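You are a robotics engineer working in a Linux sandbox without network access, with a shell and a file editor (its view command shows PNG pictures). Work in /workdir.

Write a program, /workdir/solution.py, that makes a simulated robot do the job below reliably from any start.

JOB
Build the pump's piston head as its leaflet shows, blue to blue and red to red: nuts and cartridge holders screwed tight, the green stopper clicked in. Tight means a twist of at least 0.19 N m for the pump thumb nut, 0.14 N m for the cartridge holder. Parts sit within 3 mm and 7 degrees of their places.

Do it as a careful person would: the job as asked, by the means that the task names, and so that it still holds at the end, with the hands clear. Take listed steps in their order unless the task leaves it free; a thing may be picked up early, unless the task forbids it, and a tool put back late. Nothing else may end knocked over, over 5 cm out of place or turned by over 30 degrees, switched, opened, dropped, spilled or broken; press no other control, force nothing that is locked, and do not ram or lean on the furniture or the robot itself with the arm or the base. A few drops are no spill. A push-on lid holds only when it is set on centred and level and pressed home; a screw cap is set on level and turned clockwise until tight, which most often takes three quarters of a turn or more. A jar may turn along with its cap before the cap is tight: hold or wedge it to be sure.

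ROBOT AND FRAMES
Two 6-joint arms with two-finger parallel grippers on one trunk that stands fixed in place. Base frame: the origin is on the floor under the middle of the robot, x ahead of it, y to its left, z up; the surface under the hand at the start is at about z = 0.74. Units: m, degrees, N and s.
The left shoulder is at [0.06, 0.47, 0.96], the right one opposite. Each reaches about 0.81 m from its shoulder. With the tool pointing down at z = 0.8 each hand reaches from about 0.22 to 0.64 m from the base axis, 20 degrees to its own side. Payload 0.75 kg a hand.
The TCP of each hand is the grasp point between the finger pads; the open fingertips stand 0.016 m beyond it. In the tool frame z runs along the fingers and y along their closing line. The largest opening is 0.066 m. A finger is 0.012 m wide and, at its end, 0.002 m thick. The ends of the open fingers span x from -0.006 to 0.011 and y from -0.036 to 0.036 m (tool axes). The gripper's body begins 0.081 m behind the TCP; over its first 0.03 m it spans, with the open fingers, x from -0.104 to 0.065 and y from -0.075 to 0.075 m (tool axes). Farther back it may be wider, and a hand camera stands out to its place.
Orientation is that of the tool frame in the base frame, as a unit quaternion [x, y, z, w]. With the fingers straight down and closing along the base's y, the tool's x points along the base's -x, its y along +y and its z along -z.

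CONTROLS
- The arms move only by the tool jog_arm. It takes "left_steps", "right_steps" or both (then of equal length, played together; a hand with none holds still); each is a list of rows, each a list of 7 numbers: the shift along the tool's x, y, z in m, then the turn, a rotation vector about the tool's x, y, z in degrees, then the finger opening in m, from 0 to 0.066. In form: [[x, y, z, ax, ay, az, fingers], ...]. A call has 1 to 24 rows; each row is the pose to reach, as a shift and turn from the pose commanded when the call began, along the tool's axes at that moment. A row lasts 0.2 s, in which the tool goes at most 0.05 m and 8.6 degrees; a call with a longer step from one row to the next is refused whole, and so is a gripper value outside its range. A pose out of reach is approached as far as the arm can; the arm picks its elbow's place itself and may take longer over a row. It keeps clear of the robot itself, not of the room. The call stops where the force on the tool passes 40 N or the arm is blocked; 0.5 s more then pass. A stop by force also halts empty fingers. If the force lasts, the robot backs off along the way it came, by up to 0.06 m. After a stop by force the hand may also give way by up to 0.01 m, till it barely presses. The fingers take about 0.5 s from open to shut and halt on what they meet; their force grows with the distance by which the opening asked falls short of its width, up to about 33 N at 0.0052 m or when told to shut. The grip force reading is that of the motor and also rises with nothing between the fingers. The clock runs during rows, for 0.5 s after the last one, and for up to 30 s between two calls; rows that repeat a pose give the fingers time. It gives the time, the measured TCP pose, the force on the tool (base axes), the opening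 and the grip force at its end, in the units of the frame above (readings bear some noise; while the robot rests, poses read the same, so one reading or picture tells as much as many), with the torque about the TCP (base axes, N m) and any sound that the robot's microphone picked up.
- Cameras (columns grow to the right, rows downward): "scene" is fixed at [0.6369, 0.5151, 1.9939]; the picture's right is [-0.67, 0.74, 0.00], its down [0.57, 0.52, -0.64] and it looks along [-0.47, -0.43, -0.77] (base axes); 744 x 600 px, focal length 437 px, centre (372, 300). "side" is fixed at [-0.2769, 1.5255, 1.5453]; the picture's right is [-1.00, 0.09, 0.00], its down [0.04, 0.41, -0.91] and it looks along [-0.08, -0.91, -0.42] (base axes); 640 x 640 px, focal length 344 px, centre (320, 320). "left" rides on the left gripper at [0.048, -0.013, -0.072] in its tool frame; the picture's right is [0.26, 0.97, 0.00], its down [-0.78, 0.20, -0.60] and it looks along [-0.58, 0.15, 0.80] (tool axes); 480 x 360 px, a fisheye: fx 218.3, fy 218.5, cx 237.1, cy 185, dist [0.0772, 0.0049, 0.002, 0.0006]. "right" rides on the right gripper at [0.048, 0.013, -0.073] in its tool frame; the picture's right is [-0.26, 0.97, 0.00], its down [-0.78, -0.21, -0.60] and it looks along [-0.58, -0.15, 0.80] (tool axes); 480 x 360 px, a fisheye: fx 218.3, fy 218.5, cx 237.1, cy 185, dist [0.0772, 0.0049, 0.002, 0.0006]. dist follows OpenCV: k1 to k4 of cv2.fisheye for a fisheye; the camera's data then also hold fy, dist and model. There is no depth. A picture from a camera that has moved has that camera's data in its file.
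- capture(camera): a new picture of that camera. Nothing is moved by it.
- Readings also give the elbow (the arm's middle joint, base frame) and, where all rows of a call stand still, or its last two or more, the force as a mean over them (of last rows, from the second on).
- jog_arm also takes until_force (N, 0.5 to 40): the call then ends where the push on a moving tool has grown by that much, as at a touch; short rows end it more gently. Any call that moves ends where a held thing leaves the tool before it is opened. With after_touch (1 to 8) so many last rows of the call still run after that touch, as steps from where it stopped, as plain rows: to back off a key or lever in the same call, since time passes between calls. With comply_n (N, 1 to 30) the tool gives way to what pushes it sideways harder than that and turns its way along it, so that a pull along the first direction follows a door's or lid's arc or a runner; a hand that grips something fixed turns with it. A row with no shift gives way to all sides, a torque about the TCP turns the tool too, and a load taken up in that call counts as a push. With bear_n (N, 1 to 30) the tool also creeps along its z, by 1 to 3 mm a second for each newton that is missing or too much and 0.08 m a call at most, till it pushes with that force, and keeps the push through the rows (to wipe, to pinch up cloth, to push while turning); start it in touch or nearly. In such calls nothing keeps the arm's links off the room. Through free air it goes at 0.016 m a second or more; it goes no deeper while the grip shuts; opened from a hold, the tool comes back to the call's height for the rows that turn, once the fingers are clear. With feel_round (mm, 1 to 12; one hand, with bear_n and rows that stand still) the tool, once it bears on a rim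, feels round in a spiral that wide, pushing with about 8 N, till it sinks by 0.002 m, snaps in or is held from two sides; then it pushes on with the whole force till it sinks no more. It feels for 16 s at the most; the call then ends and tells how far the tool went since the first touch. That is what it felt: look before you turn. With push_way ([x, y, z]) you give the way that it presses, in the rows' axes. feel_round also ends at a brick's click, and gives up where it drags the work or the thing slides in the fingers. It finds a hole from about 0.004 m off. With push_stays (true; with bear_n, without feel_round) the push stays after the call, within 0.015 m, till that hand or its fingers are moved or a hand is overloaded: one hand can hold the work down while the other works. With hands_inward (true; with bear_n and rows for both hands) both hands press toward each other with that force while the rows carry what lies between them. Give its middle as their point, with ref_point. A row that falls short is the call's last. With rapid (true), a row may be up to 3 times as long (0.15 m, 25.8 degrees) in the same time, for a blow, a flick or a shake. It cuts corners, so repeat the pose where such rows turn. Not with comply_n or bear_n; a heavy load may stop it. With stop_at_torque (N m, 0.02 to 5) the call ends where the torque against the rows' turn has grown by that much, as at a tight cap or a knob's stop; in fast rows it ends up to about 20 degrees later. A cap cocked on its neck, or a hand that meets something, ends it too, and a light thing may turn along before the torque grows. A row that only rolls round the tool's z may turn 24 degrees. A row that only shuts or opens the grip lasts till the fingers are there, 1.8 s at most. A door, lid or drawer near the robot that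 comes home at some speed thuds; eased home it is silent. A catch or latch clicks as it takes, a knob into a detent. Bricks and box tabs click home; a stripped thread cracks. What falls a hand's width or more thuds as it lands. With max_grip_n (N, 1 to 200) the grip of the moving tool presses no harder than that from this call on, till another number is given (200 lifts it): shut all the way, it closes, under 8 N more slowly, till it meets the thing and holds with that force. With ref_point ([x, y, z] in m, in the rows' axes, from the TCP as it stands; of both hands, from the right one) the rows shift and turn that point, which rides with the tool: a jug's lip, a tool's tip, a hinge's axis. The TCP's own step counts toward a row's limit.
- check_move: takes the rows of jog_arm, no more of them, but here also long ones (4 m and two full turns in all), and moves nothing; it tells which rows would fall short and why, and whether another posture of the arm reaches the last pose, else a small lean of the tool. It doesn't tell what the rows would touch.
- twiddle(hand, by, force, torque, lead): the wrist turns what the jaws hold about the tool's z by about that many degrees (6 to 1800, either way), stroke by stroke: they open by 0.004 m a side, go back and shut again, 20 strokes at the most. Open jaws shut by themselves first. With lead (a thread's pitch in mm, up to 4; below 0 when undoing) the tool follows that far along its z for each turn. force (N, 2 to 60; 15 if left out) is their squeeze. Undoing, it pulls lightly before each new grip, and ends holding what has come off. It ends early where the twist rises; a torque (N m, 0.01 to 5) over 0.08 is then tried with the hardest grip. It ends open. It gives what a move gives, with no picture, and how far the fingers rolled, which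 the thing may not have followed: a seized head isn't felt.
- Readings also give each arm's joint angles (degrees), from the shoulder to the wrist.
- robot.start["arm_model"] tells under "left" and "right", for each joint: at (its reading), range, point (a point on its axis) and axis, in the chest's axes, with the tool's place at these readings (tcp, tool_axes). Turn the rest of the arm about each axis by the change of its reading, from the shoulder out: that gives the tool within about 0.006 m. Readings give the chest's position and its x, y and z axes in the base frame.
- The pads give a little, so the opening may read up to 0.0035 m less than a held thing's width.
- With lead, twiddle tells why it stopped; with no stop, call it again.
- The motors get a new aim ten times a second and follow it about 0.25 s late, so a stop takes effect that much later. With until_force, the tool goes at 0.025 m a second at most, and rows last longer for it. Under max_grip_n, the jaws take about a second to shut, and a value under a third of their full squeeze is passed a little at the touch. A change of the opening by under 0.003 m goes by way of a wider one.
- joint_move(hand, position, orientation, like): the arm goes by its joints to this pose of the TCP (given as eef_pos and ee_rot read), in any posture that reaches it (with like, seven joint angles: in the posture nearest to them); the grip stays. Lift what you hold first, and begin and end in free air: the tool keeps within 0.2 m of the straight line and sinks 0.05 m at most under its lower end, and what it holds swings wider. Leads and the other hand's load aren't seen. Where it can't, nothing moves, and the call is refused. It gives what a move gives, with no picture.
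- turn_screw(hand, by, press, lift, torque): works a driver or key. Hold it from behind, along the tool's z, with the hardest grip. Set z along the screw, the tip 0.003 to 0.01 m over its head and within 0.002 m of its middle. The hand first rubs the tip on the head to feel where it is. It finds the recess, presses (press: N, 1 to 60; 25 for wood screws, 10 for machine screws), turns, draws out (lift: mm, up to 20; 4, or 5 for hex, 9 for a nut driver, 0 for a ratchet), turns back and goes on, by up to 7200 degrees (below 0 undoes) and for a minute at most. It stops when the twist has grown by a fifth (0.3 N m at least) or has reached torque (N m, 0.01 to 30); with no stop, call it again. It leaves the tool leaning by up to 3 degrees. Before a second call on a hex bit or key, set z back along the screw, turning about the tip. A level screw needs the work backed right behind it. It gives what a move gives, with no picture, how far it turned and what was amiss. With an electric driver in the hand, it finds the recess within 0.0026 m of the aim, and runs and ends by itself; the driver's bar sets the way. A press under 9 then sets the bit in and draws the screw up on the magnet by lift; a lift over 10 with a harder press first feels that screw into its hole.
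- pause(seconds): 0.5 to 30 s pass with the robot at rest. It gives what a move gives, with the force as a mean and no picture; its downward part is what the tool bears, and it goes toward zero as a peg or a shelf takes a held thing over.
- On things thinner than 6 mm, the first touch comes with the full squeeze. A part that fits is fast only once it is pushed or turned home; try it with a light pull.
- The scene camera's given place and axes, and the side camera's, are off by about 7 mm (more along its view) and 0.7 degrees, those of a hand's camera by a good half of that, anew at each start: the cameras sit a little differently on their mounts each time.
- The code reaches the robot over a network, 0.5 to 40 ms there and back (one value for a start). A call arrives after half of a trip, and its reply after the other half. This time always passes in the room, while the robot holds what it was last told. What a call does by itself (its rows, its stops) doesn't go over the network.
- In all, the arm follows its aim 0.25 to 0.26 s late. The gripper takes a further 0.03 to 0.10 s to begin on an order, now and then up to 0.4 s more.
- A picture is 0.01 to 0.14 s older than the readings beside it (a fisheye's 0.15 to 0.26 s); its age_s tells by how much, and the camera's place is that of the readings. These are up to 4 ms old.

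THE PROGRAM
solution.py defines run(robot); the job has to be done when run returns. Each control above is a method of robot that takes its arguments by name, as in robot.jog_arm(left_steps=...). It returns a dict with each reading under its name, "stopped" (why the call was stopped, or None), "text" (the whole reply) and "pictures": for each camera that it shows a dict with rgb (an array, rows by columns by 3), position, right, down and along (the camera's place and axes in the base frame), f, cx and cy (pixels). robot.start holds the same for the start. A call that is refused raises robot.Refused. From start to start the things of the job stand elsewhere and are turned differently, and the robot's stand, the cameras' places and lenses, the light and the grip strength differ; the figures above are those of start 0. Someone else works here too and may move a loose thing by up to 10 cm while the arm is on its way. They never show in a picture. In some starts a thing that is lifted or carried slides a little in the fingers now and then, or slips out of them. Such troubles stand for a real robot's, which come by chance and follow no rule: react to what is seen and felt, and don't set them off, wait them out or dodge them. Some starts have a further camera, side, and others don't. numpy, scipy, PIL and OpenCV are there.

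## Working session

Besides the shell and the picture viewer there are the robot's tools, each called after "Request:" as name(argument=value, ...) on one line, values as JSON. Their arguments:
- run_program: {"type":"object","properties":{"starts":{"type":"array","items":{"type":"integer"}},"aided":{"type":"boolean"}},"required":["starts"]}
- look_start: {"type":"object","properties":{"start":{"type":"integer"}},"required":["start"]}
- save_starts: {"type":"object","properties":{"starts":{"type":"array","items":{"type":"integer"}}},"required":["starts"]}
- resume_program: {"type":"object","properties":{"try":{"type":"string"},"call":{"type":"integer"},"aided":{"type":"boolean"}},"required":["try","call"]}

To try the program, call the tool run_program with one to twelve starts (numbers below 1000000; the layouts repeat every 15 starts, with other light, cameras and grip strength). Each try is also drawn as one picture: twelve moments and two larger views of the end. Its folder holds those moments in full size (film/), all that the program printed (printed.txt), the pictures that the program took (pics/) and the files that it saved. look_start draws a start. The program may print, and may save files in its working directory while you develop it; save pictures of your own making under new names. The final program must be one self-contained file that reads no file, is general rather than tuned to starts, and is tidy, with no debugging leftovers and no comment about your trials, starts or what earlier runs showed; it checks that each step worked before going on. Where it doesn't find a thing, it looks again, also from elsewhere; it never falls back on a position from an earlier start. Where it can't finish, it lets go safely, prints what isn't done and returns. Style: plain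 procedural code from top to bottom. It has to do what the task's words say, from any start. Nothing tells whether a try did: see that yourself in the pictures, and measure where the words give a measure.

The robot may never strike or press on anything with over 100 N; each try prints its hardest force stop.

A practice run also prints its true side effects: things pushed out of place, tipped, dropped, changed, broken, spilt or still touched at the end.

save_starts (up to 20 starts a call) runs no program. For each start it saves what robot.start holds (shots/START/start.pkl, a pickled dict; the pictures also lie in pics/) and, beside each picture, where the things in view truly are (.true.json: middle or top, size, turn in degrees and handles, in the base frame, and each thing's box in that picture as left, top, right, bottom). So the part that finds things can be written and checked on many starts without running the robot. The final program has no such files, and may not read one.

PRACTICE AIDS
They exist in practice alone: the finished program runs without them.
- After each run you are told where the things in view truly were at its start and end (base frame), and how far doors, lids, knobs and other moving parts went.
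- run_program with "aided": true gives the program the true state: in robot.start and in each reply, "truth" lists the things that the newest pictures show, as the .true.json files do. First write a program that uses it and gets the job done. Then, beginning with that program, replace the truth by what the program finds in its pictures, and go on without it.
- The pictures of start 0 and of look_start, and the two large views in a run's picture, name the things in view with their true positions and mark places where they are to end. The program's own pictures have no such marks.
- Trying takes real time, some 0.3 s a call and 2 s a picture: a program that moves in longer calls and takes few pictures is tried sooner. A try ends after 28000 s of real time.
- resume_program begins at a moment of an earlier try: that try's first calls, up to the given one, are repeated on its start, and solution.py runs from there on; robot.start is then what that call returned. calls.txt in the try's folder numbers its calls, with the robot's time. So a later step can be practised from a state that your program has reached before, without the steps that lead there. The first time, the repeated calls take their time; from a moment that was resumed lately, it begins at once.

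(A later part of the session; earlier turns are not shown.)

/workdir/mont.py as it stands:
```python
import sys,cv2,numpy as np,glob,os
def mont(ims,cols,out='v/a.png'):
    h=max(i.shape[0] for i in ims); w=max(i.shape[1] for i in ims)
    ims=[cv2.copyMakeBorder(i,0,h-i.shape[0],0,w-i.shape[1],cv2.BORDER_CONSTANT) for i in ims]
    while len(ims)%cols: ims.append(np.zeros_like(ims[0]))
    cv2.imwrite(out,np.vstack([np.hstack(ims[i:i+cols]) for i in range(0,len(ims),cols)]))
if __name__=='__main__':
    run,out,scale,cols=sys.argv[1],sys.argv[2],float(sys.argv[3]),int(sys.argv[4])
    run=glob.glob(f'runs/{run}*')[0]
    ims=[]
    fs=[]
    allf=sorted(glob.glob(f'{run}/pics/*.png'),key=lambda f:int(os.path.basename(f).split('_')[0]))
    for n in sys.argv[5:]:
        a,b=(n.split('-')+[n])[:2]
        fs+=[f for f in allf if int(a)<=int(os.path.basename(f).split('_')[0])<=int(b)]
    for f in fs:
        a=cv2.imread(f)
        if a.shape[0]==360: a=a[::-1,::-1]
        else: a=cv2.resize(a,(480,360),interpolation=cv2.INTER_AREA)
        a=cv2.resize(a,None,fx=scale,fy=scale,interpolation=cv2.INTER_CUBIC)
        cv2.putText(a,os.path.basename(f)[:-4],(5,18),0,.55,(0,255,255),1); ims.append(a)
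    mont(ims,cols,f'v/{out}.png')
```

View /workdir/v/a.png

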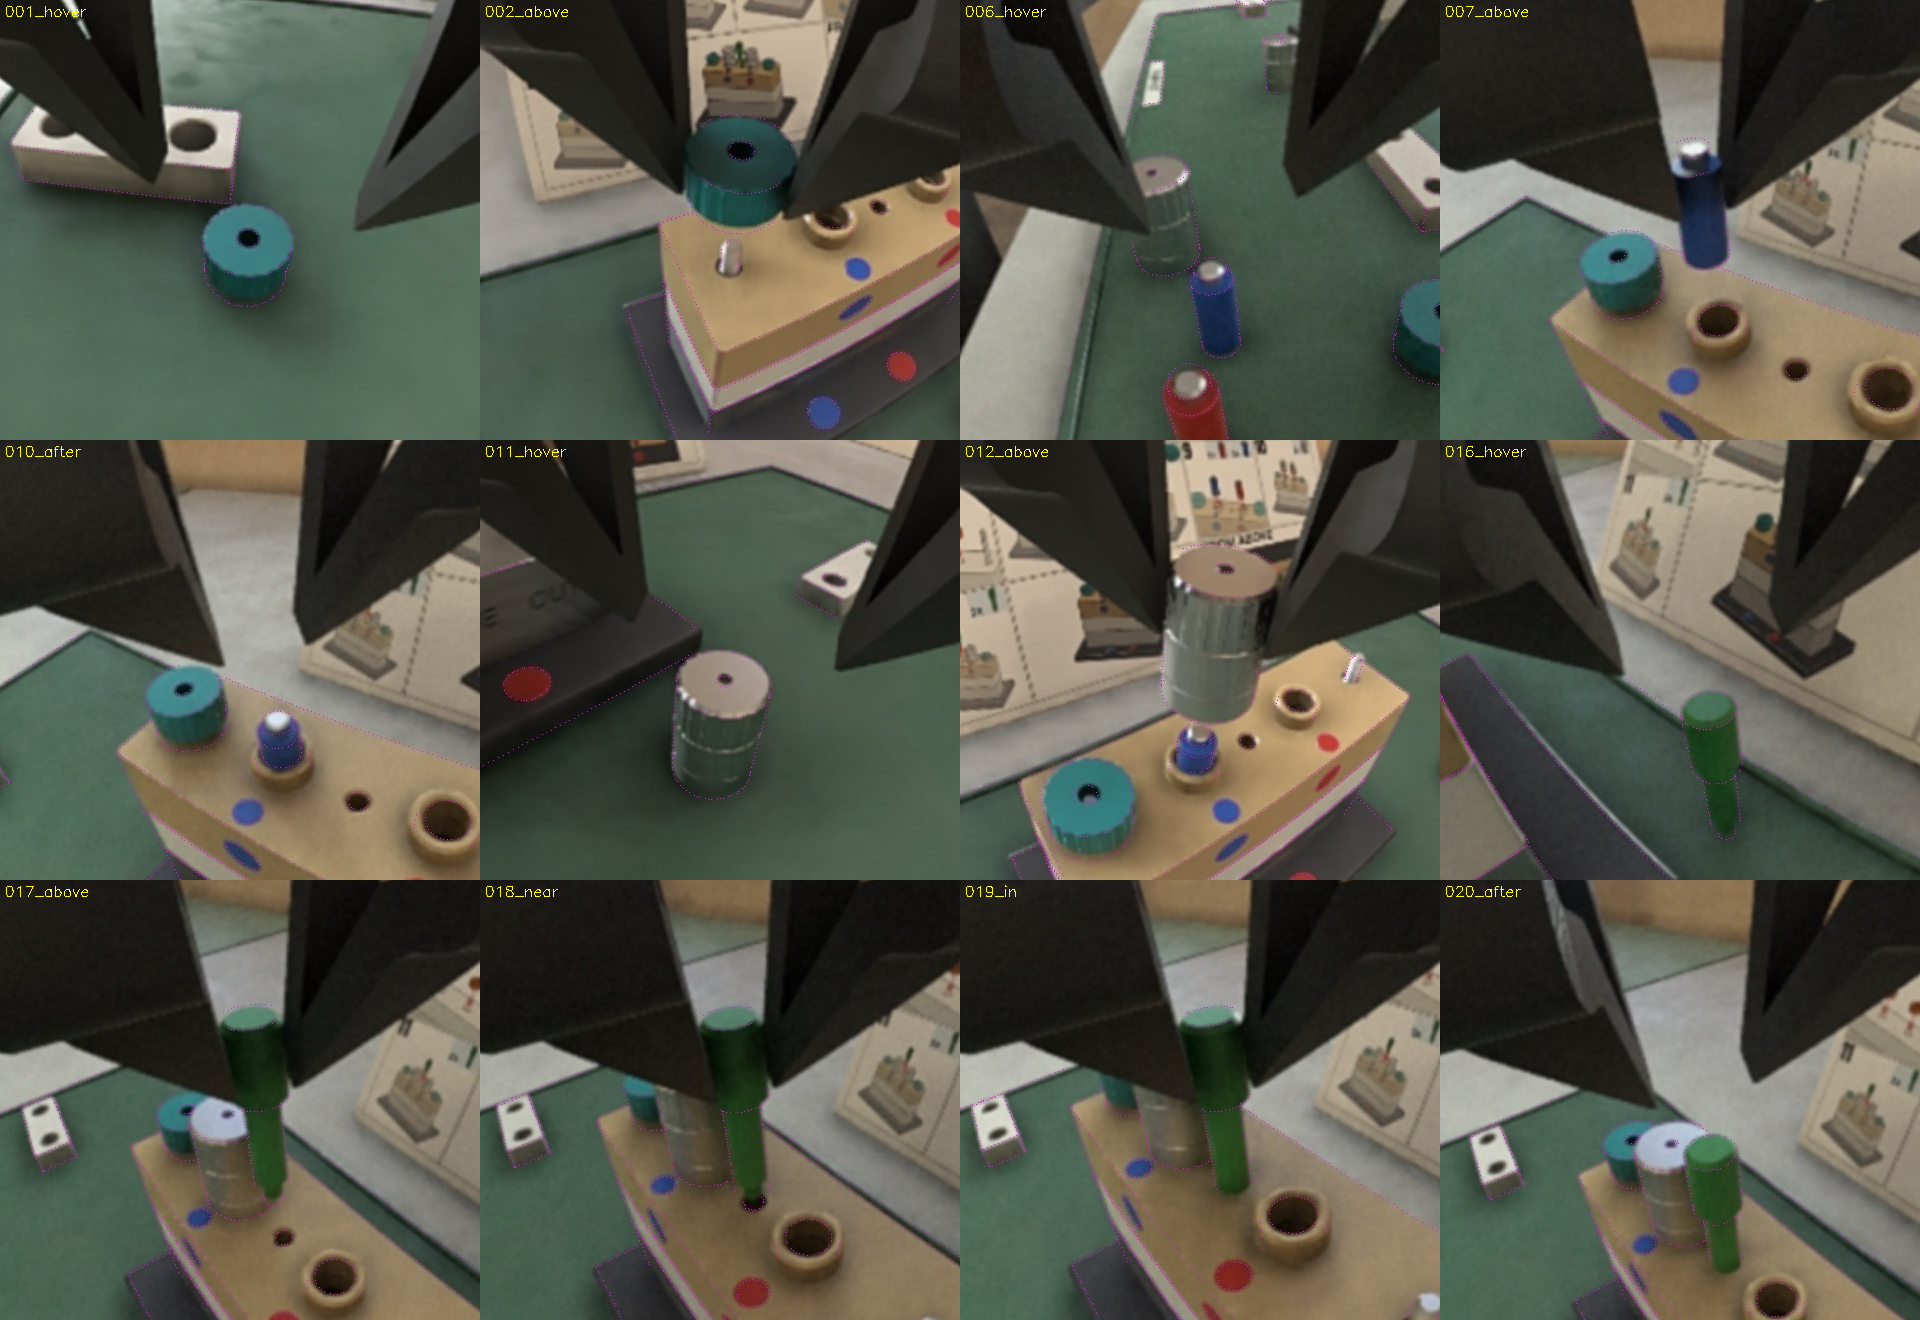

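```bash
cd /workdir && sed -n 1,200p m3.py | cut -c1-220 | tail -50; cat runs/011_start0/pics/$(ls runs/011_start0/pics | grep json | tail -1) | head -c 900
```

```text
        if t['yaw']==-90: bs.append((f,pose([*t['centre'][:2],.746])))
    return [SimpleNamespace(f=f,T=T,shape=S[f]) for f,T in bs]
def draw(v,bodies,blk=(),z=2):
    im=cv2.resize(v.image.astype('u1')[...,::-1].copy(),None,fx=z,fy=z,interpolation=cv2.INTER_CUBIC); m=cv2.resize(v.clear,None,fx=z,fy=z); im[(m>0)&(m<1)]=(255,128,0)
    for q in project(v,visible_edges(v,bodies,blk,2)[0]): im[int(round((q[1]+.5)*z-.5)),int(round((q[0]+.5)*z-.5))]=(0,0,255)
    return im[::-1,::-1].copy()
if __name__=='__main__':
    try: CS=pickle.load(open('cams.pkl','rb'))
    except: CS={}
    views=[]
    for run,s in [('002',0),('005',0)]+[('003',s) for s in (0,2,3,5,9,13)]:
        for h in HANDS:
            fs=sorted(glob.glob(f'runs/{run}_start{s}/pics/*_{h}.png'))[1:]
            if run=='005': fs=fs[5:]
            pics=[dict(json.load(open(f[:-3]+'json')),rgb=cv2.imread(f)[...,::-1]) for f in fs]
            M=fitmount(h,pics[-3:]); CS[(run,s,h)]=M
            for i,(f,p) in enumerate(zip(fs,pics)):
                v=develop(p,campose(p)@inverse(mount(h))@M); fmask(v,M,.066); v.sc=scene(s); v.C0=v.C; v.f=f
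                if f in CS: v.C=CS[f]
                fit_camera(v,v.sc,[],spread(10,2),(8,3) if f in CS else (24,8,3))
                if v.match>.4 and v.support>80:
                    CS[f]=v.C
                    if not(run=='003' and h=='right' and 1<i<15): views.append(v)
                else: print('bad',f,v.match,v.support)
    keys=[k for k in P if k not in ('r1y','dy','sz','rz')]
    for it in range(3):
        S.update({f:f(P) for f in S}); Sd={k:groupsof(k)[0]({**P,k:P[k]+.2}) for k in keys}
        H=np.eye(len(keys))*.1; g=np.zeros(len(keys)); res=[]
        for v in views:
            for b in v.sc: b.shape=S[b.f]
            fit_camera(v,v.sc,[],spread(5,1),(3,)); CS[v.f]=v.C
            X,U,N=visible_edges(v,v.sc,[],3); R=int(sys.argv[1]) if it==0 else 3
            px,ac,resp,cl=edge_responses(v,X,U,R); off,me=edge_peaks(resp,cl,R); w=me*np.exp(-.5*(off/(R/2.5))**2); o=off[np.arange(len(X)),w.argmax(1)]; w=w.max(1)
            sl=np.stack([((project(v,X+1e-5*e)-px)*ac).sum(1)/1e-5 for e in np.eye(3)],1); Jc=np.c_[sl,np.cross(X-v.C[:3,3],sl)]
            Jd=np.zeros((len(X),len(keys)))
            for bi,b in enumerate(v.sc):
                sel=N//1000==bi
                if not sel.any(): continue
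                for j,k in enumerate(keys):
                    if groupsof(k)[0] is not b.f: continue
                    X2,U2,N2=contours(SimpleNamespace(T=b.T,shape=Sd[k]),v.C[:3,3])
                    dd,ii=cKDTree(np.c_[X2,N2],balanced_tree=False).query(np.c_[X[sel],N[sel]%1000]); d=X2[ii]-X[sel]; um=unit(U2[ii]+U[sel]); d-=um*(d*um).sum(1)[:,None]
                    Jd[sel,j]=(d*sl[sel]).sum(1)/.2*(length(d)<.0005)
            A=Jc.T@(w[:,None]*Jc)+np.eye(6); Bm=Jc.T@(w[:,None]*Jd)
            H+=Jd.T@(w[:,None]*Jd)-Bm.T@np.linalg.solve(A,Bm); g+=Jd.T@(w*o)-Bm.T@np.linalg.solve(A,Jc.T@(w*o)); res.append(np.abs(o[w>.3]))
        d=np.linalg.solve(H,g)
        for k,x in zip(keys,d): P[k]+=x*1.2
        print(it,len(views),np.median(np.concatenate(res)),np.mean([v.match for v in views]))
    print({k:round(float(x),1) for k,x in P.items()}); json.dump(P,open('dims.json','w')); pickle.dump(CS,open('cams.pkl','wb'))
    mont([draw(v,v.sc) for v in [views[i] for i in (4,6,10,20,40,-1)]],2)
{"position": [0.4582, -0.0737, 0.9867], "right": [-0.8148, 0.564, 0.1346], "down": [0.3245, 0.2514, 0.9119], "along": [0.4805, 0.7867, -0.3878], "f": 218.3, "cx": 237.1, "cy": 185.0, "fy": 218.5, "dist": [0.0772, 0.0049, 0.002, 0.0006], "model": "fisheye", "age_s": 0.2}
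```

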